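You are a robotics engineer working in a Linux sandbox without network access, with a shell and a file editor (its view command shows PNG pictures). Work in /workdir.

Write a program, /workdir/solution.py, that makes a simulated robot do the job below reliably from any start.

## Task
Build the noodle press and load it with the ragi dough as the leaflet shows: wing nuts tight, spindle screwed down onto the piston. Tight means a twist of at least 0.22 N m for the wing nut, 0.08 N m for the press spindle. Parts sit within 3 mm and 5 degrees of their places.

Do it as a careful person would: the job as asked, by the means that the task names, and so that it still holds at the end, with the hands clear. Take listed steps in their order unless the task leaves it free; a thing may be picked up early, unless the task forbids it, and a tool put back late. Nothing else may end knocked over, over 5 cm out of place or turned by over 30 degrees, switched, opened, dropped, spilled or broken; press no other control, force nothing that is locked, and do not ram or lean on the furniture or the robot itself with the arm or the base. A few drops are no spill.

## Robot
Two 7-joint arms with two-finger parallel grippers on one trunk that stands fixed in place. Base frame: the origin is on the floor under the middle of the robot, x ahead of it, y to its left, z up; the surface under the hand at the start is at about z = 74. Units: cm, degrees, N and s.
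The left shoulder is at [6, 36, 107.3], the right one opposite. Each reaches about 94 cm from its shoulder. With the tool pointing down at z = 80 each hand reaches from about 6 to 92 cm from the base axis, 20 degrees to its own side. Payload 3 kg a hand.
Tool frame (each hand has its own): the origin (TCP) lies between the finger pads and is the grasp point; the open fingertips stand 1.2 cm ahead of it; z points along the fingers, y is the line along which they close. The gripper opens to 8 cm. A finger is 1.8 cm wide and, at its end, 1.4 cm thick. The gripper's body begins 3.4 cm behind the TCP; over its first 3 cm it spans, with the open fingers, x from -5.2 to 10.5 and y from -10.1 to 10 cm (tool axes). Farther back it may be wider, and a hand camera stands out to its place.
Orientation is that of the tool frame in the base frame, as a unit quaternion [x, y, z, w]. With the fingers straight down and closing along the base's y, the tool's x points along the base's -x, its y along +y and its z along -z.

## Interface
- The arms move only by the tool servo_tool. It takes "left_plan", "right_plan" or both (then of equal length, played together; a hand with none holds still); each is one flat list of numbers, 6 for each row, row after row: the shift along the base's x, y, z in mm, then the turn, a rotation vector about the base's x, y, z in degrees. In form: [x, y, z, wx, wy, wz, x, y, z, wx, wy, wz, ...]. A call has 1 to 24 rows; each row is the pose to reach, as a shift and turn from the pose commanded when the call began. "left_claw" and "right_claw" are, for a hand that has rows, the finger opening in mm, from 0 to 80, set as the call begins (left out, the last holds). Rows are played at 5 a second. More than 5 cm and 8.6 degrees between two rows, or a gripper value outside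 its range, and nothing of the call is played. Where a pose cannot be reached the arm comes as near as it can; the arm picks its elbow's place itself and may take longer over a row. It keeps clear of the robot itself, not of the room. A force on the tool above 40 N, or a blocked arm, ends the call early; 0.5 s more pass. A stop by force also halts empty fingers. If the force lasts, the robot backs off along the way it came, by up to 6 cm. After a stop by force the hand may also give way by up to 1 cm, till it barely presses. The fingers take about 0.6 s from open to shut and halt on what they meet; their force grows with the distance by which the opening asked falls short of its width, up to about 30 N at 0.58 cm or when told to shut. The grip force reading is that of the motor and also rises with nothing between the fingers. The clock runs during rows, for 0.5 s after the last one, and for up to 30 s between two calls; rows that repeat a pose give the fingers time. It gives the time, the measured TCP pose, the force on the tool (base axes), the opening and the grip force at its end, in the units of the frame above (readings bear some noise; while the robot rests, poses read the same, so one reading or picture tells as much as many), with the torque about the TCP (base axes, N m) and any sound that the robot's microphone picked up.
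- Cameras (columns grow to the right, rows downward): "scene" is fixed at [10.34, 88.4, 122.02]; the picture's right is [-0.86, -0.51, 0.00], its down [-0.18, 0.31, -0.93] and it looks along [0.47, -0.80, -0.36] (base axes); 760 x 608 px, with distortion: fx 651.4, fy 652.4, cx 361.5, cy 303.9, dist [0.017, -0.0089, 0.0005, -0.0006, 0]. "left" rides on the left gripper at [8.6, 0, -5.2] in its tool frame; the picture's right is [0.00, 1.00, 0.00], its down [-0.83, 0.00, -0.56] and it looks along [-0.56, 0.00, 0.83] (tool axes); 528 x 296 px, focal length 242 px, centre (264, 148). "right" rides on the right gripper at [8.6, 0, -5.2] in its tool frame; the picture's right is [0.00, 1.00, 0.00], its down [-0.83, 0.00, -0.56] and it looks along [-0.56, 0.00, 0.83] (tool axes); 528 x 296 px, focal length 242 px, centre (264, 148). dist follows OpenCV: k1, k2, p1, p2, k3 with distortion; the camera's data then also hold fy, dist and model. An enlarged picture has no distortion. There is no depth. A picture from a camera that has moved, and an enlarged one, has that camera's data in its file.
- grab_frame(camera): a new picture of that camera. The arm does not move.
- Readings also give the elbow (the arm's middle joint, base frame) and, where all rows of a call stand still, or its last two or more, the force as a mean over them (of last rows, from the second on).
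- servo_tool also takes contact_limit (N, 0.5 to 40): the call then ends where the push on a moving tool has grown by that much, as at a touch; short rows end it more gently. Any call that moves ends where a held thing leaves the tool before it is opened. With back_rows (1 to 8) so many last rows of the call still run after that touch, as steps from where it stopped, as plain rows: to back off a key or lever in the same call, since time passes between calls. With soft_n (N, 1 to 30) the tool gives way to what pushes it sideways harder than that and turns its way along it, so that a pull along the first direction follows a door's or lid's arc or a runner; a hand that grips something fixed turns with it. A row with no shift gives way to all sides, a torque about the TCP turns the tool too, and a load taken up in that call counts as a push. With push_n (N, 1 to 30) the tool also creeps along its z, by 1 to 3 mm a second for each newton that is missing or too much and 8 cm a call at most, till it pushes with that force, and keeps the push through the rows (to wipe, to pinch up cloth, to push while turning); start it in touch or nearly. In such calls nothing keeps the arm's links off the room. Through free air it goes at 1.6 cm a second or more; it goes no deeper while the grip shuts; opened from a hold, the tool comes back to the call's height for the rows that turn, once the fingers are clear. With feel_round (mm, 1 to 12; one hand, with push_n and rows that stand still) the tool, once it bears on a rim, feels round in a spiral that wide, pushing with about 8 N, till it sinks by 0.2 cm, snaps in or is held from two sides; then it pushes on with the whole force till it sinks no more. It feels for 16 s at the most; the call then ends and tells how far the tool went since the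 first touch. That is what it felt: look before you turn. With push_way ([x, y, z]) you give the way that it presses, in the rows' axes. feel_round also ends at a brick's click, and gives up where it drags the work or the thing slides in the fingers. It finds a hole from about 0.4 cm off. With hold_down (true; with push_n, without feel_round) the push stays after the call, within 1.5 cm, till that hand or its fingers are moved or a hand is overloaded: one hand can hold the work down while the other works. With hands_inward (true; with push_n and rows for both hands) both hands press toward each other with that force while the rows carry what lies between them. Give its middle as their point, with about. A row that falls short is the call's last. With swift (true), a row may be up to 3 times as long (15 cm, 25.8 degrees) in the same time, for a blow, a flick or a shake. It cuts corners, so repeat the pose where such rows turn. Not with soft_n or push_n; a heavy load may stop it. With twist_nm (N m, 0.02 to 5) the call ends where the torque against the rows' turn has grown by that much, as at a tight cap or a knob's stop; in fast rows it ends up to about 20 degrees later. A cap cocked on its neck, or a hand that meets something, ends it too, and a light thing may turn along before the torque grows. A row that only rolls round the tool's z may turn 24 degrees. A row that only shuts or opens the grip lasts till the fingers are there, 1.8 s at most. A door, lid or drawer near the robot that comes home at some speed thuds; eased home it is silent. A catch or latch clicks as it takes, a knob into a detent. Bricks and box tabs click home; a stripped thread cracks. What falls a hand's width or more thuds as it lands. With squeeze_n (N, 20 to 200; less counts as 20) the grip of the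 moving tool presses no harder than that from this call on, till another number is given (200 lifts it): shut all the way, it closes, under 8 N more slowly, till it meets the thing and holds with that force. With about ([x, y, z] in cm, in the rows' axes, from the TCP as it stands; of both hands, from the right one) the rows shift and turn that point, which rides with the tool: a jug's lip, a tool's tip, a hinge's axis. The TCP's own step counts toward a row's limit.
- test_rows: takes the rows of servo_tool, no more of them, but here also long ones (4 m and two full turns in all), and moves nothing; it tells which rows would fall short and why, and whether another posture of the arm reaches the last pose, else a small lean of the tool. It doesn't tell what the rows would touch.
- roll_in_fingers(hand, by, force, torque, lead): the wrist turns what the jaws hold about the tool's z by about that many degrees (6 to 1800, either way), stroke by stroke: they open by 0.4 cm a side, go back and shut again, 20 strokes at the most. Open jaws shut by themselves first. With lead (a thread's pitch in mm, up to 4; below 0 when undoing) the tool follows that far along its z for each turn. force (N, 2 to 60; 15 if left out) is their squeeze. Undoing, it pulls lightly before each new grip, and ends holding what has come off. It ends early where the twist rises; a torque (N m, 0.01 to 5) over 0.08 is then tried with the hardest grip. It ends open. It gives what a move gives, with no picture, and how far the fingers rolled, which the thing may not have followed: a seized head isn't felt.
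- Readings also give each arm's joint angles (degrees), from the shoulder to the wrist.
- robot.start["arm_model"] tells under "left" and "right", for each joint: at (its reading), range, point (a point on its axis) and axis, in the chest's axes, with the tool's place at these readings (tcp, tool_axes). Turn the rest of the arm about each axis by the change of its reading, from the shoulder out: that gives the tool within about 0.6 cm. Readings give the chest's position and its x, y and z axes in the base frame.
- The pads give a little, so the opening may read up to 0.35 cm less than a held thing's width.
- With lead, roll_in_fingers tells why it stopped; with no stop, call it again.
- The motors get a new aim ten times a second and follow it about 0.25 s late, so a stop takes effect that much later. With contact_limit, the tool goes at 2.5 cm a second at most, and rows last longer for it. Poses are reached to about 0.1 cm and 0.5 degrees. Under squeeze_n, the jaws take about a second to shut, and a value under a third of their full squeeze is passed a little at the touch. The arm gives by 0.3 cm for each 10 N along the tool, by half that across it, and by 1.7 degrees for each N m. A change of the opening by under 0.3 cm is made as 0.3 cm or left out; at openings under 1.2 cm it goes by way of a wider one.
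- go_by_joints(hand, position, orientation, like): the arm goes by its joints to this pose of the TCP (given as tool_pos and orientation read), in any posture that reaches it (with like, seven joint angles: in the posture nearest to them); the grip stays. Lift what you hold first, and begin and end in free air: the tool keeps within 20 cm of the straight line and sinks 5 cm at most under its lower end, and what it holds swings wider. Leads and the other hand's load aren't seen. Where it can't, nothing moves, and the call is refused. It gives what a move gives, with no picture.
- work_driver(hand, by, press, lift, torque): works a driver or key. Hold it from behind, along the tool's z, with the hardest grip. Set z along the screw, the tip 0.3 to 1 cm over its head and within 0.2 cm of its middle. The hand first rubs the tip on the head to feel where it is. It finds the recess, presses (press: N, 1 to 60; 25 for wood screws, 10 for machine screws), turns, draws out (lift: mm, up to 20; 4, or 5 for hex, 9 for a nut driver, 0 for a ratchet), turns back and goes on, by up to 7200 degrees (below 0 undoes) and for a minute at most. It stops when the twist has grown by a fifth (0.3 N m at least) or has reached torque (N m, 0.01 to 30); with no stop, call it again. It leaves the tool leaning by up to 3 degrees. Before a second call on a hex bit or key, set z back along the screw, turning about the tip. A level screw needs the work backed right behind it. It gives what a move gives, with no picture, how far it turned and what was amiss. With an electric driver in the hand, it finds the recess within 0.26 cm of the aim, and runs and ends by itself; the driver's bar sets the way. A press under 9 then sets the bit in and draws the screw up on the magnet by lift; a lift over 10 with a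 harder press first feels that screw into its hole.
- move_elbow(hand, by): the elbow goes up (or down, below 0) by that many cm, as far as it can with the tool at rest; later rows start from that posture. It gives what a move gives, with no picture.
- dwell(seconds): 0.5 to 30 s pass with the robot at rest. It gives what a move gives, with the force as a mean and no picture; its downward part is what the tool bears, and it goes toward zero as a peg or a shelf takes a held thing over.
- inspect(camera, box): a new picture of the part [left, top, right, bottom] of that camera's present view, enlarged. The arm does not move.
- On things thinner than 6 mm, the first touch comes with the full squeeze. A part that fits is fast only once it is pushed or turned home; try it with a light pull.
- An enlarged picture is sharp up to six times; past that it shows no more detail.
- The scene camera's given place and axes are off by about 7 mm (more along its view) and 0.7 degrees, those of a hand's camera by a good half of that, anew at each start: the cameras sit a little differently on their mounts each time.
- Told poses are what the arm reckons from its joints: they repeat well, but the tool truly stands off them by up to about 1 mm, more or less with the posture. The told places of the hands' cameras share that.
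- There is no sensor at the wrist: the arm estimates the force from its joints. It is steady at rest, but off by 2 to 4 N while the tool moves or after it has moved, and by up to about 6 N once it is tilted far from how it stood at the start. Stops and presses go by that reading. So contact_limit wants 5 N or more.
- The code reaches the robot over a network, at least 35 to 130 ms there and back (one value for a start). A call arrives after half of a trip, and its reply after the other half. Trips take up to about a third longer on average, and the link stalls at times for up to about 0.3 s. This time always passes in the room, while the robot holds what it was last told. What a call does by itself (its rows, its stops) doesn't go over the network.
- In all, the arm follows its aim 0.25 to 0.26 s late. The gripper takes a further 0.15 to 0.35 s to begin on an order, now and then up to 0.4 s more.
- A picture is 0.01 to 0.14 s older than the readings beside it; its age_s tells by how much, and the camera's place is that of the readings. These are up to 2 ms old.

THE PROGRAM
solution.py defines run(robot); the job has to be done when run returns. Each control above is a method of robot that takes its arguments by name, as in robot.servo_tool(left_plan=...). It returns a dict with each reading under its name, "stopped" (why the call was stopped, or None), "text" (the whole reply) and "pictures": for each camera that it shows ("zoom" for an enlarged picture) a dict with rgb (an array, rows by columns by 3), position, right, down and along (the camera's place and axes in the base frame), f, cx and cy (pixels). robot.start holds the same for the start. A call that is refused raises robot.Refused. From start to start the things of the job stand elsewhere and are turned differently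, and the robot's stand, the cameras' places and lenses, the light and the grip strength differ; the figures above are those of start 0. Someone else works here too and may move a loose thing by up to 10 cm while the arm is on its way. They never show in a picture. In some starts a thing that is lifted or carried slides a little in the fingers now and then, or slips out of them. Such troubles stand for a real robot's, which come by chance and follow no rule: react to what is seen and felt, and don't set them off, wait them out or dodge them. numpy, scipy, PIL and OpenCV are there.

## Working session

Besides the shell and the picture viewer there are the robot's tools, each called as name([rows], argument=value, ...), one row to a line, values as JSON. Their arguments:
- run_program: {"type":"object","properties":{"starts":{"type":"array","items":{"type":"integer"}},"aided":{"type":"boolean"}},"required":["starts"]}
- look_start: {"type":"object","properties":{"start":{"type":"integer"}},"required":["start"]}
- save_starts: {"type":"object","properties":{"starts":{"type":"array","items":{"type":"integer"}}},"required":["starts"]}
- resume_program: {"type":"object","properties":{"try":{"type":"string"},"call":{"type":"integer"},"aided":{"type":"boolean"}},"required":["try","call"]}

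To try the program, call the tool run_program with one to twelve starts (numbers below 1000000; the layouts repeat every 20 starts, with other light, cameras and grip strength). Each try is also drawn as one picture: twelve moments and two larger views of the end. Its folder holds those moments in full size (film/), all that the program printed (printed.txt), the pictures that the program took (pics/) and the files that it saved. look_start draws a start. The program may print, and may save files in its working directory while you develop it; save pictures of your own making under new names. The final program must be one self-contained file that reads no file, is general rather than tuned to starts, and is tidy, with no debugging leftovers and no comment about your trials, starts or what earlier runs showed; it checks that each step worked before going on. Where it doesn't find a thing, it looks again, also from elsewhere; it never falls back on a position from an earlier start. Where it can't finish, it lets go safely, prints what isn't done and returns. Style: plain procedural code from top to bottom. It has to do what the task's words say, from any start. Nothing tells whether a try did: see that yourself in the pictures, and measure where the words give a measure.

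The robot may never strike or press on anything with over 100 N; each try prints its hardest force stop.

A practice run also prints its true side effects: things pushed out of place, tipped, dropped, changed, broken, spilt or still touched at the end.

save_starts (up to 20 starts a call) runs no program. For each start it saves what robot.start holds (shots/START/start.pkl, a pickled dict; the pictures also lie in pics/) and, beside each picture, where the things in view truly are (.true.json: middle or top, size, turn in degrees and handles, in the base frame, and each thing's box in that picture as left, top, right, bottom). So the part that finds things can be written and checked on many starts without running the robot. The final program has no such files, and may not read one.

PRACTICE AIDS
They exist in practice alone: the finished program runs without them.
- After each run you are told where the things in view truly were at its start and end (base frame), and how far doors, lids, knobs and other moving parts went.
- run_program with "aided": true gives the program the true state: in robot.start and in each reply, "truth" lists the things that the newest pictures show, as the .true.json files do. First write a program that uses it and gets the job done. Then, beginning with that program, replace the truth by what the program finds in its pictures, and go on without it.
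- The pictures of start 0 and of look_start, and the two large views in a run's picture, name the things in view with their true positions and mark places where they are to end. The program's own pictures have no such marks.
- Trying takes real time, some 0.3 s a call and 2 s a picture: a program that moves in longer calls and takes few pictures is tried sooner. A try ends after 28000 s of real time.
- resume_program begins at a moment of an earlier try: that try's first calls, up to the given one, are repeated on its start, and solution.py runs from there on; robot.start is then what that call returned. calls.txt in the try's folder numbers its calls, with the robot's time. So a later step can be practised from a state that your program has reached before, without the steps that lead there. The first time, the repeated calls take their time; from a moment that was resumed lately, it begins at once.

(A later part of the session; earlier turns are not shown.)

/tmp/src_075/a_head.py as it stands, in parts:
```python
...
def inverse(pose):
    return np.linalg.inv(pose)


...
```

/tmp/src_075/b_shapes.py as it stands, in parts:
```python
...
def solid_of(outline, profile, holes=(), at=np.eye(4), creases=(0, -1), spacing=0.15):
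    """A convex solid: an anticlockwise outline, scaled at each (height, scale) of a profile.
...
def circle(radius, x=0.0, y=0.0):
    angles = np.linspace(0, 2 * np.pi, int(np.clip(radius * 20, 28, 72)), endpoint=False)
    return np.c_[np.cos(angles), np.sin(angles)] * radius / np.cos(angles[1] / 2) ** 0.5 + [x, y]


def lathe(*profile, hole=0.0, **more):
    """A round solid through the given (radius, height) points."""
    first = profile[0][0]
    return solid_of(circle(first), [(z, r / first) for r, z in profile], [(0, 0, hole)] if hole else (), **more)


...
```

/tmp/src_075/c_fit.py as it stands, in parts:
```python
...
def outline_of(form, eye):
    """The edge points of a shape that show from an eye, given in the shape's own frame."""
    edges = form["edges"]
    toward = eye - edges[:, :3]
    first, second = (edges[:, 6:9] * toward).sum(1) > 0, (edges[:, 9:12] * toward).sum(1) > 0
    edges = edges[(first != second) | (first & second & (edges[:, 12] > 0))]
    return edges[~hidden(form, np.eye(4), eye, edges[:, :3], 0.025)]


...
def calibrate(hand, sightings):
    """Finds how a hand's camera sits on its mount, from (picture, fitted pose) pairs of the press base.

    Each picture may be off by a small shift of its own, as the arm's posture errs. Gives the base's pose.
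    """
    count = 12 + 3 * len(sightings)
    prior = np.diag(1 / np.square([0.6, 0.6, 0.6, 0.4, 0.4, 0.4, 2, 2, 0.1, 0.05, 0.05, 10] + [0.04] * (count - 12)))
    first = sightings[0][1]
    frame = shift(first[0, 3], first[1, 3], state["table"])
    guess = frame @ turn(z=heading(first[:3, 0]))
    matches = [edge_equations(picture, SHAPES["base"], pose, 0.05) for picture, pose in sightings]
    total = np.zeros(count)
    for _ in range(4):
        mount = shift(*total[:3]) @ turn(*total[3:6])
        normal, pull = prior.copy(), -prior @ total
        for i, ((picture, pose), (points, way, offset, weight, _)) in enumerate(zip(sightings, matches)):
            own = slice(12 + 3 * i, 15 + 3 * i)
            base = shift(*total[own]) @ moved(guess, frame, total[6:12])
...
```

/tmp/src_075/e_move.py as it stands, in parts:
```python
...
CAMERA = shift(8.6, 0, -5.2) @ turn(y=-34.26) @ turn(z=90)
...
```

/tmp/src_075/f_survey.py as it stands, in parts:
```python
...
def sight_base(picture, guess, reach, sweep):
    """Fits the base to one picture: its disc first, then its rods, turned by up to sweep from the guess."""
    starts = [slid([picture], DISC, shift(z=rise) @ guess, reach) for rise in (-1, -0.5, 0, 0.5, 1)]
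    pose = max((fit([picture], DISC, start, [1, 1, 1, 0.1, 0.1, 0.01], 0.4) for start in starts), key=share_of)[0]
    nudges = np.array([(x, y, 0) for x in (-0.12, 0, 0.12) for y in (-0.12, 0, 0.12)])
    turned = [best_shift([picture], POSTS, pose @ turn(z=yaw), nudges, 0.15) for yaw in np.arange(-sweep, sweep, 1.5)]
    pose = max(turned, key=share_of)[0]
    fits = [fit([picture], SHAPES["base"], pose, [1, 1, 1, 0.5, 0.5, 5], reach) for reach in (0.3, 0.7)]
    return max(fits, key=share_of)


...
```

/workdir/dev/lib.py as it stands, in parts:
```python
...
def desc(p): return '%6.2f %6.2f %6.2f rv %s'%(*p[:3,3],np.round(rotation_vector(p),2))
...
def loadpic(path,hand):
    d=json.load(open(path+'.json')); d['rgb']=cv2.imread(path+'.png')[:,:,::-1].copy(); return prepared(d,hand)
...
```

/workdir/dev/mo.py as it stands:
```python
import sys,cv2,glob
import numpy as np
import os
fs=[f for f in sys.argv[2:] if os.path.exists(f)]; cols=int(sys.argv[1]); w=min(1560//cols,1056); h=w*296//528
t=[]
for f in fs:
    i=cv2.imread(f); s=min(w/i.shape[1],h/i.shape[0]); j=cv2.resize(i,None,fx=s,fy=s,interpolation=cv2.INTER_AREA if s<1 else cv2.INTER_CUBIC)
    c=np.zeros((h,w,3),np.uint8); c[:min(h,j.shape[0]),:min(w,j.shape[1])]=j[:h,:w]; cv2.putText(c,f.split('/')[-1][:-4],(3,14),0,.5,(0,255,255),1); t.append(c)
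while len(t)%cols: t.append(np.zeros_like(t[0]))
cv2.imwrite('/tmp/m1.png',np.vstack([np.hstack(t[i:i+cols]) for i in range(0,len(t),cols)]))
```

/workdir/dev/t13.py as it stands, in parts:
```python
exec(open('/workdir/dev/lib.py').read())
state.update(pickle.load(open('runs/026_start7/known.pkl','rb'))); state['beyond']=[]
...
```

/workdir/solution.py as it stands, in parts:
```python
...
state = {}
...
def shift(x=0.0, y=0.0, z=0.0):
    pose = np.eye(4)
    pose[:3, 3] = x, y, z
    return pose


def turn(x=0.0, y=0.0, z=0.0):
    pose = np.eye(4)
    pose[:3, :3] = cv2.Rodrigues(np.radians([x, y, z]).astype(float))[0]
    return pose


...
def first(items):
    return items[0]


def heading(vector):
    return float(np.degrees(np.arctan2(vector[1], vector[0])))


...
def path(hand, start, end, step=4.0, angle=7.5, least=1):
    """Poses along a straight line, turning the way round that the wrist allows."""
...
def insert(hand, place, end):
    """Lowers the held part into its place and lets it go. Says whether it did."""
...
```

```bash
cd /workdir && python - <<'E'
import sys
sys.path.insert(0,'/workdir/dev'); from sub import *
sub('b_shapes.py','''    first = profile[0][0]
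    return solid_of(circle(first), [(z, r / first) for r, z in profile]''','''    foot = profile[0][0]
    return solid_of(circle(foot), [(z, r / foot) for r, z in profile]''')
sub('c_fit.py','''    first, second = (edges[:, 6:9] * toward).sum(1) > 0, (edges[:, 9:12] * toward).sum(1) > 0
    edges = edges[(first != second) | (first & second & (edges[:, 12] > 0))]''','''    one, other = (edges[:, 6:9] * toward).sum(1) > 0, (edges[:, 9:12] * toward).sum(1) > 0
    edges = edges[(one != other) | (one & other & (edges[:, 12] > 0))]''')
sub('c_fit.py','''    first = sightings[0][1]
    frame = shift(first[0, 3], first[1, 3], state["table"])
    guess = frame @ turn(z=heading(first[:3, 0]))''','''    seen = sightings[0][1]
    frame = shift(*seen[:2, 3], state["table"])
    guess = frame @ turn(z=heading(seen[:3, 0]))''')
sub('f_survey.py','''[1, 1, 1, 0.5, 0.5, 5], reach) for reach in (0.3, 0.7)]''','''[1, 1, 1, 0.5, 0.5, 5], span) for span in (0.3, 0.7)]''')
E
./final.sh; awk 'length>122' solution.py; python -m pyflakes solution.py 2>&1 | head; python dev/t40.py | head -3; rm -rf /tmp/src_076; cp -r src /tmp/src_076; cp solution.py /tmp/final_4.py; df -h /workdir | tail -1
```

```text
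unused ['WING', 'filled', 'run']
python3.13: No module named pyflakes
075_start184 wing nut   0.00   0.00   0.00 rv [0. 0. 0.] ->  -0.00   0.07  -0.04 rv [ 0.32 -0.13  0.76] 0.88 0.0s
075_start184 wing nut   0.00  -0.33   0.00 rv [0. 0. 0.] ->   0.01   0.09  -0.04 rv [ 1.34 -0.26 -0.21] 0.81 0.3s
075_start184 wing nut   0.00   0.33   0.00 rv [0. 0. 0.] ->   0.01   0.10  -0.04 rv [ 0.53 -0.31 -0.25] 0.86 0.3s
/dev/vda        252G   12G   70G  15% /
```

run_program(starts=[200,201,202,203,204,205,206,207,208,209,210,211])

```text
start 200: the program ran to its end; ended at 1729 s after 1176 calls; force stops 0; side effects: none; picture: runs/078_start200/film.png
truly, at the start (base frame, cm): press base middle [61.5, 4.6, 82.0], turned -84.0 degrees; steel noodle dish middle [54.7, 21.5, 75.2], turned -91.0 degrees; barrel cradle middle [71.0, 23.2, 75.8], turned -90.0 degrees; head plate middle [83.1, 43.0, 75.0], turned -24.0 degrees; press barrel middle [46.3, -35.6, 77.0], turned 74.0 degrees; noodle die middle [57.8, -36.4, 74.6], turned 49.0 degrees; ragi dough middle [50.9, -19.5, 75.9], turned -99.0 degrees; brass piston middle [60.9, -17.4, 75.6], turned -152.0 degrees; black press leg middle [77.7, -21.4, 76.7], turned 113.0 degrees; steel press sleeve middle [75.3, 12.4, 77.1], turned 64.0 degrees; black press leg middle [42.7, -24.5, 76.7], turned 101.0 degrees; steel press sleeve middle [47.0, -2.2, 77.1], turned 84.0 degrees; black press leg middle [78.0, -39.8, 76.7], turned 31.0 degrees; steel press sleeve middle [61.2, -25.5, 77.1], turned 66.0 degrees; wing nut middle [76.9, -28.2, 74.9], turned 93.0 degrees; wing nut middle [47.0, 3.8, 74.9], turned -50.0 degrees
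truly, at the end (base frame, cm): press base middle [61.5, 4.5, 82.0], turned -84.0 degrees; steel noodle dish middle [61.6, 4.5, 77.0], turned -139.0 degrees; barrel cradle middle [60.8, 3.0, 81.7], turned 156.0 degrees; head plate middle [60.8, 3.1, 89.3], turned 156.0 degrees; press barrel middle [61.4, 4.5, 83.9], turned 140.0 degrees; brass piston middle [61.4, 4.4, 86.1], turned -159.0 degrees; black press leg middle [58.7, -1.7, 78.5], turned 143.0 degrees; steel press sleeve middle [57.5, 10.1, 85.2], turned 38.0 degrees; black press leg middle [57.6, 10.0, 78.5], turned 138.0 degrees; steel press sleeve middle [58.7, -1.7, 85.2], turned 85.0 degrees; black press leg middle [68.2, 5.2, 78.5], turned 74.0 degrees; steel press sleeve middle [68.3, 5.2, 85.2], turned 84.0 degrees; wing nut middle [68.3, 5.2, 90.2], turned -39.0 degrees; wing nut middle [58.7, -1.7, 90.1], turned 131.0 degrees; wing nut middle [57.5, 10.0, 90.2], turned -26.0 degrees; press spindle middle [61.5, 4.6, 92.1], turned 45.0 degrees
The press is built and loaded.

start 201: the program ran to its end; ended at 1517 s after 1032 calls; force stops 0; side effects: none; picture: runs/078_start201/film.png
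truly, at the start (base frame, cm): press base middle [58.3, 9.5, 82.0], turned -90.0 degrees; steel noodle dish middle [39.7, 9.7, 75.2], turned 136.0 degrees; barrel cradle middle [68.1, 28.3, 75.8], turned -99.0 degrees; head plate middle [79.6, 46.1, 75.0], turned 2.0 degrees; press barrel middle [67.4, -18.2, 77.0], turned -121.0 degrees; noodle die middle [56.3, -32.2, 74.6], turned -39.0 degrees; ragi dough middle [43.3, -10.4, 75.9], turned -70.0 degrees; brass piston middle [42.2, -24.3, 75.6], turned -169.0 degrees; black press leg middle [37.1, -0.3, 76.7], turned 18.0 degrees; steel press sleeve middle [74.8, -11.3, 77.1], turned -157.0 degrees; black press leg middle [63.9, -25.6, 76.7], turned -169.0 degrees; steel press sleeve middle [58.5, -13.3, 77.1], turned -2.0 degrees; black press leg middle [67.9, -10.3, 76.7], turned 82.0 degrees; steel press sleeve middle [70.2, 8.4, 77.1], turned 103.0 degrees; wing nut middle [47.2, 25.8, 74.9], turned -103.0 degrees; wing nut middle [75.6, -20.2, 74.9], turned -21.0 degrees
truly, at the end (base frame, cm): press base middle [58.3, 9.6, 82.0], turned -91.0 degrees; steel noodle dish middle [58.3, 9.6, 77.0], turned 167.0 degrees; barrel cradle middle [59.9, 9.6, 81.7], turned -91.0 degrees; head plate middle [57.4, 11.0, 89.3], turned 29.0 degrees; press barrel middle [58.3, 9.7, 83.9], turned -77.0 degrees; brass piston middle [58.3, 9.7, 86.1], turned -133.0 degrees; black press leg middle [54.8, 3.8, 78.5], turned 37.0 degrees; steel press sleeve middle [54.9, 15.5, 85.2], turned -137.0 degrees; black press leg middle [65.1, 9.5, 78.5], turned -148.0 degrees; steel press sleeve middle [65.1, 9.5, 85.2], turned 22.0 degrees; black press leg middle [54.9, 15.5, 78.5], turned 80.0 degrees; steel press sleeve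 middle [54.7, 3.8, 85.2], turned 114.0 degrees; wing nut middle [54.8, 3.8, 90.1], turned 156.0 degrees; wing nut middle [65.1, 9.5, 90.2], turned -5.0 degrees; wing nut middle [54.9, 15.6, 90.1], turned -29.0 degrees; press spindle middle [58.2, 9.5, 92.1], turned 47.0 degrees
The press is built and loaded.

start 202: the program ran to its end; ended at 1539 s after 1055 calls; force stops 0; side effects: none; picture: runs/078_start202/film.png
truly, at the start (base frame, cm): press base middle [52.3, 19.8, 82.0], turned -90.0 degrees; steel noodle dish middle [32.3, 31.4, 75.2], turned 77.0 degrees; barrel cradle middle [56.8, 39.6, 75.8], turned -76.0 degrees; head plate middle [61.9, 59.7, 75.0], turned -46.0 degrees; press barrel middle [72.2, -12.5, 77.0], turned 3.0 degrees; noodle die middle [55.3, 2.3, 74.6], turned 144.0 degrees; ragi dough middle [31.4, 7.3, 75.9], turned -82.0 degrees; brass piston middle [44.5, 1.1, 75.6], turned -48.0 degrees; black press leg middle [56.5, -13.3, 76.7], turned -85.0 degrees; steel press sleeve middle [32.2, 22.1, 77.1], turned -171.0 degrees; black press leg middle [58.5, -4.1, 76.7], turned -168.0 degrees; steel press sleeve middle [37.1, -10.8, 77.1], turned -25.0 degrees; black press leg middle [49.7, -16.3, 76.7], turned -94.0 degrees; steel press sleeve middle [40.3, -6.3, 77.1], turned 86.0 degrees; wing nut middle [44.4, 33.7, 74.9], turned 49.0 degrees; wing nut middle [42.1, -15.9, 74.9], turned 41.0 degrees
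truly, at the end (base frame, cm): press base middle [52.3, 19.9, 82.0], turned -91.0 degrees; steel noodle dish middle [52.3, 20.0, 77.0], turned 108.0 degrees; barrel cradle middle [54.0, 20.0, 81.7], turned -91.0 degrees; head plate middle [54.0, 19.8, 89.3], turned -91.0 degrees; press barrel middle [52.4, 20.0, 83.9], turned 30.0 degrees; brass piston middle [52.3, 20.0, 86.1], turned 7.0 degrees; black press leg middle [49.0, 25.8, 78.5], turned -52.0 degrees; steel press sleeve middle [48.8, 14.1, 85.2], turned -177.0 degrees; black press leg middle [48.8, 14.1, 78.5], turned -159.0 degrees; steel press sleeve middle [59.1, 19.8, 85.2], turned 36.0 degrees; black press leg middle [59.1, 19.8, 78.5], turned -52.0 degrees; steel press sleeve middle [49.0, 25.9, 85.2], turned 124.0 degrees; wing nut middle [48.8, 14.1, 90.1], turned -17.0 degrees; wing nut middle [59.1, 19.8, 90.2], turned 180.0 degrees; wing nut middle [49.0, 25.8, 90.2], turned -174.0 degrees; press spindle middle [52.3, 19.9, 92.1], turned 54.0 degrees
The press is built and loaded.

start 203: the program ran to its end; ended at 1575 s after 1027 calls; force stops 0; side effects: none; picture: runs/078_start203/film.png
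truly, at the start (base frame, cm): press base middle [46.2, 8.8, 82.0], turned -89.0 degrees; steel noodle dish middle [39.6, 24.8, 75.2], turned 8.0 degrees; barrel cradle middle [56.0, 31.5, 75.8], turned -80.0 degrees; head plate middle [68.0, 50.1, 75.0], turned 26.0 degrees; press barrel middle [34.8, -20.7, 77.0], turned -18.0 degrees; noodle die middle [43.3, -8.6, 74.6], turned -71.0 degrees; ragi dough middle [33.5, -10.0, 75.9], turned -90.0 degrees; brass piston middle [68.0, -25.6, 75.6], turned -158.0 degrees; black press leg middle [61.3, -6.8, 76.7], turned -98.0 degrees; steel press sleeve middle [27.3, 1.5, 77.1], turned -88.0 degrees; black press leg middle [68.0, -12.7, 76.7], turned 173.0 degrees; steel press sleeve middle [42.3, -27.8, 77.1], turned 29.0 degrees; black press leg middle [31.6, 1.9, 76.7], turned -22.0 degrees; steel press sleeve middle [55.6, -7.6, 77.1], turned -71.0 degrees; wing nut middle [63.8, 4.0, 74.9], turned -67.0 degrees; wing nut middle [33.4, -2.6, 74.9], turned -10.0 degrees
truly, at the end (base frame, cm): press base middle [46.2, 8.9, 82.0], turned -89.0 degrees; steel noodle dish middle [46.2, 8.8, 77.0], turned 40.0 degrees; barrel cradle middle [47.9, 8.9, 81.7], turned -88.0 degrees; head plate middle [45.3, 10.4, 89.3], turned 31.0 degrees; press barrel middle [46.2, 9.0, 83.9], turned 15.0 degrees; brass piston middle [46.2, 9.0, 86.1], turned -126.0 degrees; black press leg middle [42.6, 14.7, 78.5], turned -83.0 degrees; steel press sleeve middle [43.0, 2.9, 85.2], turned -80.0 degrees; black press leg middle [53.0, 9.0, 78.5], turned -160.0 degrees; steel press sleeve middle [53.0, 9.0, 85.2], turned 62.0 degrees; black press leg middle [42.9, 2.8, 78.5], turned -13.0 degrees; steel press sleeve middle [42.7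, 14.7, 85.2], turned -64.0 degrees; wing nut middle [42.6, 14.7, 90.2], turned 167.0 degrees; wing nut middle [42.9, 2.9, 90.2], turned -25.0 degrees; wing nut middle [53.0, 9.0, 90.1], turned -24.0 degrees; press spindle middle [46.2, 8.9, 92.1], turned 40.0 degrees
The press is built and loaded.

start 204: the program ran to its end; ended at 1525 s after 1009 calls; force stops 0; side effects: none; picture: runs/078_start204/film.png
truly, at the start (base frame, cm): press base middle [48.0, 25.0, 82.0], turned -90.0 degrees; steel noodle dish middle [31.1, 40.6, 75.2], turned 25.0 degrees; barrel cradle middle [54.7, 43.6, 75.8], turned -84.0 degrees; head plate middle [58.4, 61.8, 75.0], turned -173.0 degrees; press barrel middle [58.3, -0.7, 77.0], turned -36.0 degrees; noodle die middle [29.7, -4.9, 74.6], turned -76.0 degrees; ragi dough middle [31.7, 6.5, 75.9], turned -91.0 degrees; brass piston middle [32.2, 24.2, 75.6], turned 50.0 degrees; black press leg middle [51.3, -17.0, 76.7], turned -45.0 degrees; steel press sleeve middle [48.3, 3.3, 77.1], turned -16.0 degrees; black press leg middle [43.2, -2.1, 76.7], turned 57.0 degrees; steel press sleeve middle [40.5, 8.4, 77.1], turned -57.0 degrees; black press leg middle [55.9, -12.5, 76.7], turned -178.0 degrees; steel press sleeve middle [37.3, -16.4, 77.1], turned 48.0 degrees; wing nut middle [52.1, 10.9, 74.9], turned -21.0 degrees; wing nut middle [49.1, -4.7, 74.9], turned -67.0 degrees
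truly, at the end (base frame, cm): press base middle [48.0, 25.1, 82.0], turned -90.0 degrees; steel noodle dish middle [48.0, 24.9, 77.0], turned -7.0 degrees; barrel cradle middle [47.2, 26.6, 81.7], turned 30.0 degrees; head plate middle [47.2, 23.6, 89.3], turned 150.0 degrees; press barrel middle [48.1, 25.2, 83.9], turned -6.0 degrees; brass piston middle [48.2, 25.2, 86.1], turned 64.0 degrees; black press leg middle [54.8, 25.0, 78.5], turned 29.0 degrees; steel press sleeve middle [44.7, 31.0, 85.2], turned -2.0 degrees; black press leg middle [44.6, 19.2, 78.5], turned 66.0 degrees; steel press sleeve middle [44.6, 19.2, 85.2], turned -47.0 degrees; black press leg middle [44.7, 31.0, 78.5], turned -140.0 degrees; steel press sleeve middle [54.8, 25.0, 85.2], turned 88.0 degrees; wing nut middle [44.6, 19.2, 90.1], turned 161.0 degrees; wing nut middle [44.6, 31.0, 90.1], turned -174.0 degrees; wing nut middle [54.8, 25.0, 90.2], turned -169.0 degrees; press spindle middle [48.0, 25.1, 92.1], turned -120.0 degrees
The press is built and loaded.

start 205: the program ran to its end; ended at 1591 s after 1047 calls; force stops 0; side effects: none; picture: runs/078_start205/film.png
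truly, at the start (base frame, cm): press base middle [47.2, 9.7, 82.0], turned -91.0 degrees; steel noodle dish middle [30.8, 12.7, 75.2], turned -167.0 degrees; barrel cradle middle [52.6, 30.1, 75.8], turned -79.0 degrees; head plate middle [57.3, 52.4, 75.0], turned 55.0 degrees; press barrel middle [53.6, -28.5, 77.0], turned 9.0 degrees; noodle die middle [32.3, -0.3, 74.6], turned -22.0 degrees; ragi dough middle [38.6, -15.2, 75.9], turned -63.0 degrees; brass piston middle [44.0, -27.9, 75.6], turned 72.0 degrees; black press leg middle [57.1, -17.2, 76.7], turned 172.0 degrees; steel press sleeve middle [61.0, 10.0, 77.1], turned 44.0 degrees; black press leg middle [64.6, -24.9, 76.7], turned 165.0 degrees; steel press sleeve middle [60.5, -3.9, 77.1], turned 126.0 degrees; black press leg middle [58.1, -12.2, 76.7], turned -70.0 degrees; steel press sleeve middle [53.8, -4.9, 77.1], turned 145.0 degrees; wing nut middle [30.1, -27.6, 74.9], turned 66.0 degrees; wing nut middle [60.9, 15.6, 74.9], turned -113.0 degrees
truly, at the end (base frame, cm): press base middle [47.2, 9.7, 82.0], turned -91.0 degrees; steel noodle dish middle [47.2, 9.6, 77.0], turned -142.0 degrees; barrel cradle middle [49.0, 9.6, 81.7], turned -91.0 degrees; head plate middle [46.3, 11.2, 89.3], turned 29.0 degrees; press barrel middle [47.4, 9.5, 83.9], turned 55.0 degrees; brass piston middle [47.4, 9.5, 86.1], turned 99.0 degrees; black press leg middle [43.9, 15.6, 78.5], turned -177.0 degrees; steel press sleeve middle [43.8, 3.9, 85.2], turned 54.0 degrees; black press leg middle [54.0, 9.5, 78.5], turned -166.0 degrees; steel press sleeve middle [54.0, 9.5, 85.2], turned 132.0 degrees; black press leg middle [43.7, 3.9, 78.5], turned -47.0 degrees; steel press sleeve middle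 [44.0, 15.6, 85.2], turned 155.0 degrees; wing nut middle [54.0, 9.5, 90.2], turned -7.0 degrees; wing nut middle [43.7, 3.8, 90.1], turned -28.0 degrees; wing nut middle [43.9, 15.6, 90.1], turned 159.0 degrees; press spindle middle [47.2, 9.7, 92.1], turned 42.0 degrees
The press is built and loaded.

start 206: the program ran to its end; ended at 1247 s after 888 calls; force stops 0; side effects: none; picture: runs/078_start206/film.png
truly, at the start (base frame, cm): press base middle [46.5, 19.6, 82.0], turned -90.0 degrees; steel noodle dish middle [35.2, 35.7, 75.2], turned -86.0 degrees; barrel cradle middle [52.3, 43.6, 75.8], turned -82.0 degrees; head plate middle [49.9, 64.7, 75.0], turned 69.0 degrees; press barrel middle [46.3, 1.1, 77.0], turned 98.0 degrees; noodle die middle [57.8, -2.9, 74.6], turned -134.0 degrees; ragi dough middle [32.5, 3.0, 75.9], turned -96.0 degrees; brass piston middle [73.7, -1.4, 75.6], turned 6.0 degrees; black press leg middle [47.5, -8.4, 76.7], turned 54.0 degrees; steel press sleeve middle [51.6, 32.9, 77.1], turned 8.0 degrees; black press leg middle [64.2, 9.2, 76.7], turned 175.0 degrees; steel press sleeve middle [30.9, -14.9, 77.1], turned 100.0 degrees; black press leg middle [29.4, -7.8, 76.7], turned -158.0 degrees; steel press sleeve middle [63.5, 4.3, 77.1], turned -37.0 degrees; wing nut middle [50.9, -21.8, 74.9], turned 174.0 degrees; wing nut middle [39.9, -9.3, 74.9], turned -133.0 degrees
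truly, at the end (base frame, cm): press base middle [46.5, 19.6, 82.0], turned -90.0 degrees; steel noodle dish middle [46.5, 19.6, 77.0], turned -133.0 degrees; barrel cradle middle [48.1, 19.7, 81.7], turned -90.0 degrees; head plate middle [45.6, 21.1, 89.3], turned 30.0 degrees; press barrel middle [46.3, 19.6, 83.9], turned 110.0 degrees; brass piston middle [46.3, 19.7, 86.1], turned 29.0 degrees; black press leg middle [43.1, 25.5, 78.5], turned 87.0 degrees; steel press sleeve middle [43.0, 13.7, 85.2], turned 114.0 degrees; black press leg middle [43.0, 13.7, 78.5], turned 103.0 degrees; steel press sleeve middle [53.3, 19.6, 85.2], turned 145.0 degrees; black press leg middle [53.3, 19.6, 78.5], turned -119.0 degrees; steel press sleeve middle [43.1, 25.5, 85.2], turned -13.0 degrees; wing nut middle [53.3, 19.6, 90.1], turned 170.0 degrees; wing nut middle [43.1, 25.5, 90.1], turned 174.0 degrees; wing nut middle [32.5, 13.0, 74.9], turned 105.0 degrees; press spindle middle [32.7, 48.4, 79.0], turned -33.0 degrees
Not done: wing nut, wing nut, spindle

start 207: the program ran to its end; ended at 1687 s after 1165 calls; force stops 0; side effects: none; picture: runs/078_start207/film.png
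truly, at the start (base frame, cm): press base middle [65.6, 15.7, 82.0], turned -91.0 degrees; steel noodle dish middle [47.3, 29.6, 75.2], turned 160.0 degrees; barrel cradle middle [72.5, 33.6, 75.8], turned -89.0 degrees; head plate middle [80.0, 53.3, 75.0], turned -100.0 degrees; press barrel middle [72.1, -12.6, 77.0], turned -139.0 degrees; noodle die middle [52.1, -22.8, 74.6], turned 100.0 degrees; ragi dough middle [49.8, -2.7, 75.9], turned -77.0 degrees; brass piston middle [69.8, -0.5, 75.6], turned -20.0 degrees; black press leg middle [43.2, 6.9, 76.7], turned -44.0 degrees; steel press sleeve middle [79.3, 13.8, 77.1], turned 37.0 degrees; black press leg middle [61.8, -24.6, 76.7], turned -165.0 degrees; steel press sleeve middle [78.9, -21.9, 77.1], turned -62.0 degrees; black press leg middle [61.6, -3.4, 76.7], turned 56.0 degrees; steel press sleeve middle [79.7, 3.2, 77.1], turned -42.0 degrees; wing nut middle [51.7, 18.8, 74.9], turned 47.0 degrees; wing nut middle [58.8, -10.2, 74.9], turned 175.0 degrees
truly, at the end (base frame, cm): press base middle [65.6, 15.7, 82.0], turned -91.0 degrees; steel noodle dish middle [65.5, 15.8, 77.0], turned 140.0 degrees; barrel cradle middle [67.3, 15.7, 81.7], turned -91.0 degrees; head plate middle [67.2, 15.7, 89.3], turned -91.0 degrees; press barrel middle [65.6, 15.8, 83.9], turned -66.0 degrees; brass piston middle [65.5, 15.7, 86.1], turned -9.0 degrees; black press leg middle [72.4, 15.6, 78.5], turned -25.0 degrees; steel press sleeve middle [72.4, 15.6, 85.2], turned 62.0 degrees; black press leg middle [62.1, 9.9, 78.5], turned -136.0 degrees; steel press sleeve middle [62.2, 21.7, 85.2], turned -15.0 degrees; black press leg middle [62.3, 21.7, 78.5], turned 64.0 degrees; steel press sleeve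 middle [62.0, 9.9, 85.2], turned -27.0 degrees; wing nut middle [62.0, 9.9, 90.1], turned 138.0 degrees; wing nut middle [72.4, 15.6, 90.1], turned 176.0 degrees; wing nut middle [62.3, 21.7, 90.1], turned -4.0 degrees; press spindle middle [65.5, 15.7, 92.1], turned -124.0 degrees
The press is built and loaded.

start 208: the program ran to its end; ended at 1881 s after 1284 calls; force stops 0; side effects: none; picture: runs/078_start208/film.png
truly, at the start (base frame, cm): press base middle [67.3, 14.2, 82.0], turned 179.0 degrees; steel noodle dish middle [47.9, 31.2, 75.2], turned 93.0 degrees; barrel cradle middle [69.0, 38.0, 75.8], turned -78.0 degrees; head plate middle [55.0, 61.5, 75.0], turned 12.0 degrees; press barrel middle [80.2, -24.1, 77.0], turned 164.0 degrees; noodle die middle [74.4, -6.0, 74.6], turned -141.0 degrees; ragi dough middle [48.5, -5.0, 75.9], turned -90.0 degrees; brass piston middle [43.8, 6.0, 75.6], turned -26.0 degrees; black press leg middle [50.8, -24.1, 76.7], turned -115.0 degrees; steel press sleeve middle [51.7, 15.3, 77.1], turned 112.0 degrees; black press leg middle [83.2, -11.1, 76.7], turned 99.0 degrees; steel press sleeve middle [64.7, -17.5, 77.1], turned 64.0 degrees; black press leg middle [49.0, -15.0, 76.7], turned -119.0 degrees; steel press sleeve middle [63.1, -3.0, 77.1], turned -50.0 degrees; wing nut middle [60.8, -11.1, 74.9], turned 17.0 degrees; wing nut middle [46.2, 13.7, 74.9], turned -60.0 degrees
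truly, at the end (base frame, cm): press base middle [67.2, 14.3, 82.0], turned 178.0 degrees; steel noodle dish middle [67.3, 14.3, 77.0], turned 66.0 degrees; barrel cradle middle [68.7, 15.0, 81.7], turned -62.0 degrees; head plate middle [68.7, 15.1, 89.3], turned -62.0 degrees; press barrel middle [67.3, 14.2, 83.9], turned -143.0 degrees; brass piston middle [67.4, 14.2, 86.1], turned -30.0 degrees; black press leg middle [73.2, 17.4, 78.5], turned -84.0 degrees; steel press sleeve middle [67.0, 7.5, 85.2], turned -137.0 degrees; black press leg middle [66.9, 7.4, 78.5], turned 119.0 degrees; steel press sleeve middle [61.5, 17.8, 85.2], turned 90.0 degrees; black press leg middle [61.5, 17.9, 78.5], turned -90.0 degrees; steel press sleeve middle [73.2, 17.5, 85.2], turned -17.0 degrees; wing nut middle [61.5, 17.9, 90.2], turned -179.0 degrees; wing nut middle [67.0, 7.5, 90.1], turned 164.0 degrees; wing nut middle [73.2, 17.5, 90.1], turned 171.0 degrees; press spindle middle [67.2, 14.3, 92.1], turned 55.0 degrees
The press is built and loaded.

start 209: the program ran to its end; ended at 1688 s after 1120 calls; force stops 0; side effects: none; picture: runs/078_start209/film.png
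truly, at the start (base frame, cm): press base middle [46.1, 7.4, 82.0], turned -100.0 degrees; steel noodle dish middle [32.5, 26.5, 75.2], turned 148.0 degrees; barrel cradle middle [52.2, 27.1, 75.8], turned -86.0 degrees; head plate middle [52.5, 56.3, 75.0], turned 72.0 degrees; press barrel middle [44.7, -8.8, 77.0], turned -169.0 degrees; noodle die middle [39.0, -23.8, 74.6], turned 137.0 degrees; ragi dough middle [33.4, -8.7, 75.9], turned -91.0 degrees; brass piston middle [31.2, -19.0, 75.6], turned 73.0 degrees; black press leg middle [56.3, -13.3, 76.7], turned -149.0 degrees; steel press sleeve middle [64.5, 20.3, 77.1], turned -117.0 degrees; black press leg middle [52.8, -31.1, 76.7], turned 127.0 degrees; steel press sleeve middle [48.8, -36.2, 77.1], turned -6.0 degrees; black press leg middle [63.9, -5.0, 76.7], turned -107.0 degrees; steel press sleeve middle [59.1, 5.0, 77.1], turned -21.0 degrees; wing nut middle [29.5, -30.1, 74.9], turned -91.0 degrees; wing nut middle [48.9, -21.9, 74.9], turned -72.0 degrees
truly, at the end (base frame, cm): press base middle [46.1, 7.4, 82.0], turned -101.0 degrees; steel noodle dish middle [46.2, 7.4, 77.0], turned 70.0 degrees; barrel cradle middle [47.8, 7.1, 81.7], turned -101.0 degrees; head plate middle [45.5, 8.9, 89.3], turned 19.0 degrees; press barrel middle [46.0, 7.4, 83.9], turned -167.0 degrees; brass piston middle [46.1, 7.4, 86.1], turned 93.0 degrees; black press leg middle [43.9, 13.8, 78.5], turned -131.0 degrees; steel press sleeve middle [43.9, 13.8, 85.2], turned -131.0 degrees; black press leg middle [52.8, 6.1, 78.5], turned 160.0 degrees; steel press sleeve middle [52.8, 6.1, 85.2], turned 34.0 degrees; black press leg middle [41.6, 2.2, 78.5], turned -86.0 degrees; steel press sleeve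 middle [41.7, 2.2, 85.2], turned 4.0 degrees; wing nut middle [52.8, 6.1, 90.2], turned -12.0 degrees; wing nut middle [43.8, 13.8, 90.1], turned 157.0 degrees; wing nut middle [41.7, 2.2, 90.2], turned 154.0 degrees; press spindle middle [46.1, 7.3, 92.1], turned 39.0 degrees
The press is built and loaded.

start 210: the program ran to its end; ended at 1526 s after 1032 calls; force stops 1, the hardest at 40 N; side effects: none; picture: runs/078_start210/film.png
truly, at the start (base frame, cm): press base middle [61.1, 4.9, 82.0], turned -90.0 degrees; steel noodle dish middle [42.3, 16.1, 75.2], turned 77.0 degrees; barrel cradle middle [65.2, 24.0, 75.8], turned -98.0 degrees; head plate middle [65.6, 43.1, 75.0], turned -21.0 degrees; press barrel middle [64.7, -21.0, 77.0], turned 64.0 degrees; noodle die middle [47.4, -5.0, 74.6], turned 99.0 degrees; ragi dough middle [44.0, -20.4, 75.9], turned -93.0 degrees; brass piston middle [53.2, -16.7, 75.6], turned -126.0 degrees; black press leg middle [70.1, -12.7, 76.7], turned 179.0 degrees; steel press sleeve middle [73.4, 6.5, 77.1], turned 31.0 degrees; black press leg middle [55.7, -10.6, 76.7], turned 175.0 degrees; steel press sleeve middle [64.4, -13.9, 77.1], turned 137.0 degrees; black press leg middle [45.7, 2.2, 76.7], turned -86.0 degrees; steel press sleeve middle [51.8, -28.4, 77.1], turned 138.0 degrees; wing nut middle [78.9, -26.8, 74.9], turned -58.0 degrees; wing nut middle [58.1, -33.8, 74.9], turned 60.0 degrees
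truly, at the end (base frame, cm): press base middle [61.2, 4.9, 82.0], turned -90.0 degrees; steel noodle dish middle [61.2, 5.0, 77.0], turned 106.0 degrees; barrel cradle middle [62.9, 4.9, 81.7], turned -90.0 degrees; head plate middle [62.9, 4.9, 89.3], turned -90.0 degrees; press barrel middle [61.1, 4.9, 83.9], turned 110.0 degrees; brass piston middle [61.2, 4.8, 86.1], turned -115.0 degrees; black press leg middle [57.8, 10.8, 78.5], turned -155.0 degrees; steel press sleeve middle [57.8, -0.9, 85.2], turned 22.0 degrees; black press leg middle [57.8, -1.0, 78.5], turned 175.0 degrees; steel press sleeve middle [57.9, 10.8, 85.2], turned 154.0 degrees; black press leg middle [68.0, 4.9, 78.5], turned -82.0 degrees; steel press sleeve middle [68.0, 4.8, 85.2], turned 157.0 degrees; wing nut middle [57.8, 10.8, 90.1], turned -37.0 degrees; wing nut middle [68.0, 4.9, 90.2], turned 166.0 degrees; wing nut middle [57.7, -1.0, 90.2], turned 141.0 degrees; press spindle middle [61.2, 4.9, 92.1], turned 46.0 degrees
The press is built and loaded.

start 211: the program ran to its end; ended at 1668 s after 1116 calls; force stops 0; side effects: none; picture: runs/078_start211/film.png
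truly, at the start (base frame, cm): press base middle [63.0, 25.0, 82.0], turned -90.0 degrees; steel noodle dish middle [44.9, 20.7, 75.2], turned 39.0 degrees; barrel cradle middle [72.2, 43.9, 75.8], turned -99.0 degrees; head plate middle [74.3, 61.3, 75.0], turned 4.0 degrees; press barrel middle [62.9, -18.5, 77.0], turned -113.0 degrees; noodle die middle [60.0, -6.4, 74.6], turned 125.0 degrees; ragi dough middle [49.1, 4.3, 75.9], turned -96.0 degrees; brass piston middle [52.1, -4.8, 75.6], turned -78.0 degrees; black press leg middle [76.2, 21.2, 76.7], turned 104.0 degrees; steel press sleeve middle [47.2, -11.3, 77.1], turned -72.0 degrees; black press leg middle [64.8, 11.5, 76.7], turned -20.0 degrees; steel press sleeve middle [84.0, 1.1, 77.1], turned 145.0 degrees; black press leg middle [78.0, 14.8, 76.7], turned -84.0 degrees; steel press sleeve middle [73.5, -5.0, 77.1], turned -53.0 degrees; wing nut middle [81.3, 26.6, 74.9], turned -137.0 degrees; wing nut middle [70.2, 6.3, 74.9], turned -129.0 degrees
truly, at the end (base frame, cm): press base middle [63.0, 25.0, 82.0], turned -90.0 degrees; steel noodle dish middle [63.0, 25.0, 77.0], turned -17.0 degrees; barrel cradle middle [64.8, 25.1, 81.7], turned -90.0 degrees; head plate middle [62.2, 26.5, 89.3], turned 30.0 degrees; press barrel middle [63.1, 25.1, 83.9], turned -55.0 degrees; brass piston middle [63.2, 25.0, 86.1], turned -17.0 degrees; black press leg middle [59.6, 19.2, 78.5], turned 102.0 degrees; steel press sleeve middle [69.8, 25.0, 85.2], turned -47.0 degrees; black press leg middle [69.8, 25.0, 78.5], turned -14.0 degrees; steel press sleeve middle [59.7, 30.9, 85.2], turned 139.0 degrees; black press leg middle [59.6, 30.9, 78.5], turned -51.0 degrees; steel press sleeve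 middle [59.7, 19.2, 85.2], turned -29.0 degrees; wing nut middle [71.8, 43.9, 76.5], turned -165.0 degrees; wing nut middle [69.8, 25.1, 90.2], turned -174.0 degrees; wing nut middle [59.6, 30.9, 90.1], turned -174.0 degrees; press spindle middle [48.7, 54.3, 79.0], turned -54.0 degrees
Not done: wing nut, spindle
```

```bash
cd /workdir; tail -75 runs/078_start206/calls.txt | cut -c1-260
```

```text
811 1141.2 s servo_tool
812 1143.0 s servo_tool
813 1146.9 s servo_tool
814 1148.7 s servo_tool
815 1149.4 s servo_tool
816 1151.6 s servo_tool
817 1152.5 s servo_tool
818 1154.3 s servo_tool
819 1157.4 s servo_tool
820 1159.0 s servo_tool
821 1159.7 s servo_tool
822 1161.8 s servo_tool
823 1162.8 s servo_tool
824 1164.3 s servo_tool
825 1167.4 s servo_tool
826 1169.1 s servo_tool
827 1169.9 s servo_tool
828 1172.0 s servo_tool
829 1173.0 s servo_tool
830 1174.7 s servo_tool
831 1177.8 s servo_tool
832 1179.3 s servo_tool
833 1180.0 s servo_tool
834 1182.2 s servo_tool
835 1183.1 s servo_tool
836 1184.9 s servo_tool
837 1187.8 s servo_tool
838 1189.8 s servo_tool
839 1190.5 s servo_tool
840 1192.7 s servo_tool
841 1193.6 s servo_tool
842 1195.2 s servo_tool
843 1198.9 s servo_tool
844 1200.4 s servo_tool
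845 1201.2 s servo_tool
846 1203.3 s servo_tool
847 1204.3 s servo_tool
848 1206.2 s servo_tool
849 1208.2 s servo_tool
850 1209.2 s dwell
851 1210.3 s dwell
852 1211.3 s dwell
853 1212.0 s servo_tool
854 1213.1 s dwell
855 1214.1 s dwell
856 1215.2 s dwell
857 1215.9 s servo_tool
858 1217.0 s dwell
859 1218.0 s dwell
860 1219.1 s dwell
861 1219.8 s servo_tool
862 1220.9 s dwell
863 1221.9 s dwell
864 1223.0 s dwell
865 1223.7 s servo_tool
866 1224.8 s dwell
867 1225.8 s dwell
868 1226.8 s dwell
869 1227.6 s servo_tool
870 1228.6 s dwell
871 1229.7 s dwell
872 1230.7 s dwell
873 1231.5 s servo_tool
874 1232.5 s dwell
875 1233.5 s dwell
876 1234.6 s dwell
877 1235.3 s servo_tool
878 1236.4 s dwell
879 1237.4 s dwell
880 1238.5 s dwell
881 1240.0 s servo_tool
882 1241.2 s servo_tool
883 1242.5 s servo_tool
884 1244.1 s servo_tool
885 1247.4 s go_by_joints
```

View /workdir/runs/078_start211/film.png

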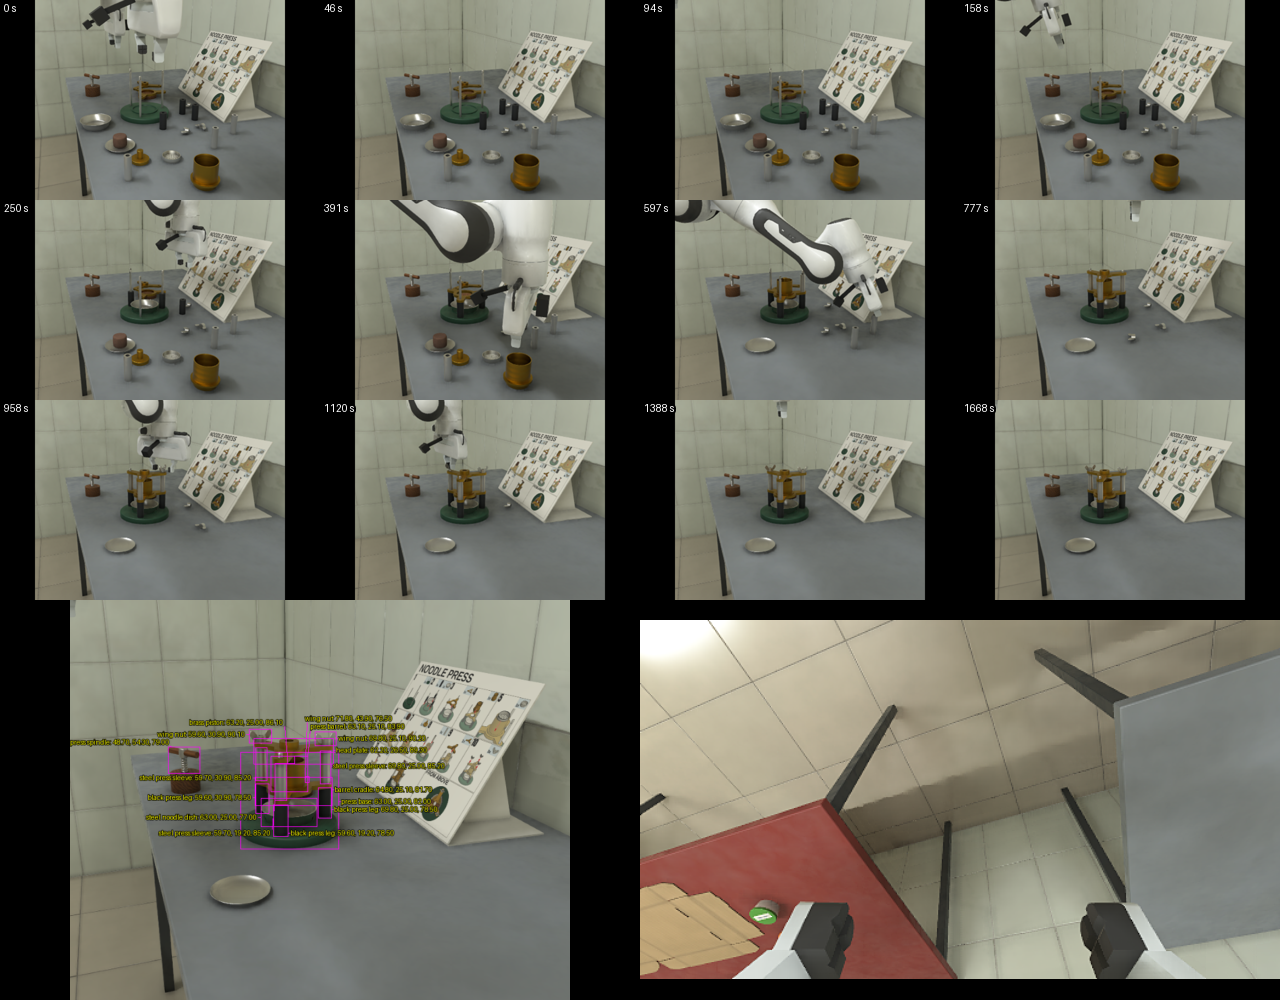

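```bash
cd /workdir && ls runs/078_start206 runs/078_start206/pics | tail -30 | tr '\n' ' '; python - <<'E'
import json,glob,re,numpy as np
exec(open('dev/lib.py').read())
fs=sorted(glob.glob('runs/078_start206/pics/*.json'),key=lambda f:int(re.findall(r'(\d+)_',f.split('/')[-1])[0]))
for f in fs[-14:]:
    p=loadpic(f[:-5],'left'); fr=p['told']@inverse(CAMERA); print(f.split('/')[-1],desc(fr))
import os
os.system('python dev/mo.py 4 '+' '.join(f[:-5]+'.png' for f in fs[-8:]))
E
grep -n "inspect\|grab" runs/078_start206/calls.txt | tail -8; sed -n 745,812p runs/078_start206/calls.txt | awk '{printf "%s:%s:%s ",$1,$2,substr($4,1,3)}'
```

```text
654_zoom.json 654_zoom.png 655_left.json 655_left.png 656_zoom.json 656_zoom.png 791_zoom.json 791_zoom.png 793_zoom.json 793_zoom.png 796_zoom.json 796_zoom.png 798_zoom.json 798_zoom.png 801_zoom.json 801_zoom.png 815_zoom.json 815_zoom.png 817_zoom.json 817_zoom.png 820_zoom.json 820_zoom.png 822_zoom.json 822_zoom.png 826_zoom.json 826_zoom.png 827_left.json 827_left.png 828_zoom.json 828_zoom.png 655_left.json  53.18  19.52  93.21 rv [  84.75 -156.97    0.73]
656_zoom.json  53.18  19.52  93.22 rv [  84.75 -156.97    0.74]
791_zoom.json  39.42  -8.82  82.77 rv [141.5  -56.18  59.66]
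793_zoom.json  39.48  -8.88  78.21 rv [142.91 -58.25  61.8 ]
796_zoom.json  39.54  -8.84  75.74 rv [142.36 -56.2   60.36]
798_zoom.json  39.50  -8.82  78.79 rv [142.35 -56.19  60.33]
801_zoom.json  40.35 -10.62  79.21 rv [-97.95 123.37  22.89]
815_zoom.json  40.43 -10.35  82.58 rv [ -21.2  -178.62    0.03]
817_zoom.json  40.36 -10.22  78.06 rv [ -21.23 -178.64    0.06]
820_zoom.json  40.39 -10.23  75.58 rv [ -19.69 -178.78    0.  ]
822_zoom.json  40.34 -10.22  78.56 rv [ -19.66 -178.73   -0.06]
826_zoom.json  43.03  25.42  92.98 rv [  90.09 -154.16   -0.73]
827_left.json  43.02  25.42  92.98 rv [  90.09 -154.16   -0.73]
828_zoom.json  43.02  25.42  92.98 rv [  90.09 -154.16   -0.73]
743:743 1026.7 s inspect
756:756 1049.9 s inspect
758:758 1052.5 s inspect
761:761 1056.1 s inspect
763:763 1057.3 s inspect
767:767 1068.9 s inspect
768:768 1069.3 s grab_frame
769:769 1069.4 s inspect
745:1030.3:ser 746:1031.9:ser 747:1033.0:ser 748:1035.4:ser 749:1040.8:go_ 750:1041.7:ser 751:1045.9:go_ 752:1045.9:tes 753:1046.0:tes 754:1048.9:ser 755:1049.9:ser 756:1049.9:ins 757:1052.5:ser 758:1052.5:ins 759:1054.5:ser 760:1056.1:ser 761:1056.1:ins 762:1057.3:ser 763:1057.3:ins 764:1063.0:ser 765:1067.9:ser 766:1068.9:ser 767:1068.9:ins 768:1069.3:gra 769:1069.4:ins 770:1070.5:ser 771:1072.3:ser 772:1073.9:ser 773:1074.8:ser 774:1078.4:ser 775:1082.0:ser 776:1083.8:ser 777:1084.7:ser 778:1086.2:ser 779:1087.1:ser 780:1089.2:ser 781:1090.2:ser 782:1091.9:ser 783:1094.6:ser 784:1096.1:ser 785:1096.9:ser 786:1099.0:ser 787:1100.0:ser 788:1101.7:ser 789:1104.7:ser 790:1106.2:ser 791:1107.0:ser 792:1109.1:ser 793:1110.0:ser 794:1111.6:ser 795:1114.5:ser 796:1116.3:ser 797:1117.0:ser 798:1119.2:ser 799:1120.1:ser 800:1122.1:ser 801:1125.2:ser 802:1126.7:ser 803:1127.5:ser 804:1129.6:ser 805:1130.6:ser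 806:1132.5:ser 807:1135.7:ser 808:1137.4:ser 809:1138.2:ser 810:1140.3:ser 811:1141.2:ser 812:1143.0:ser 
```

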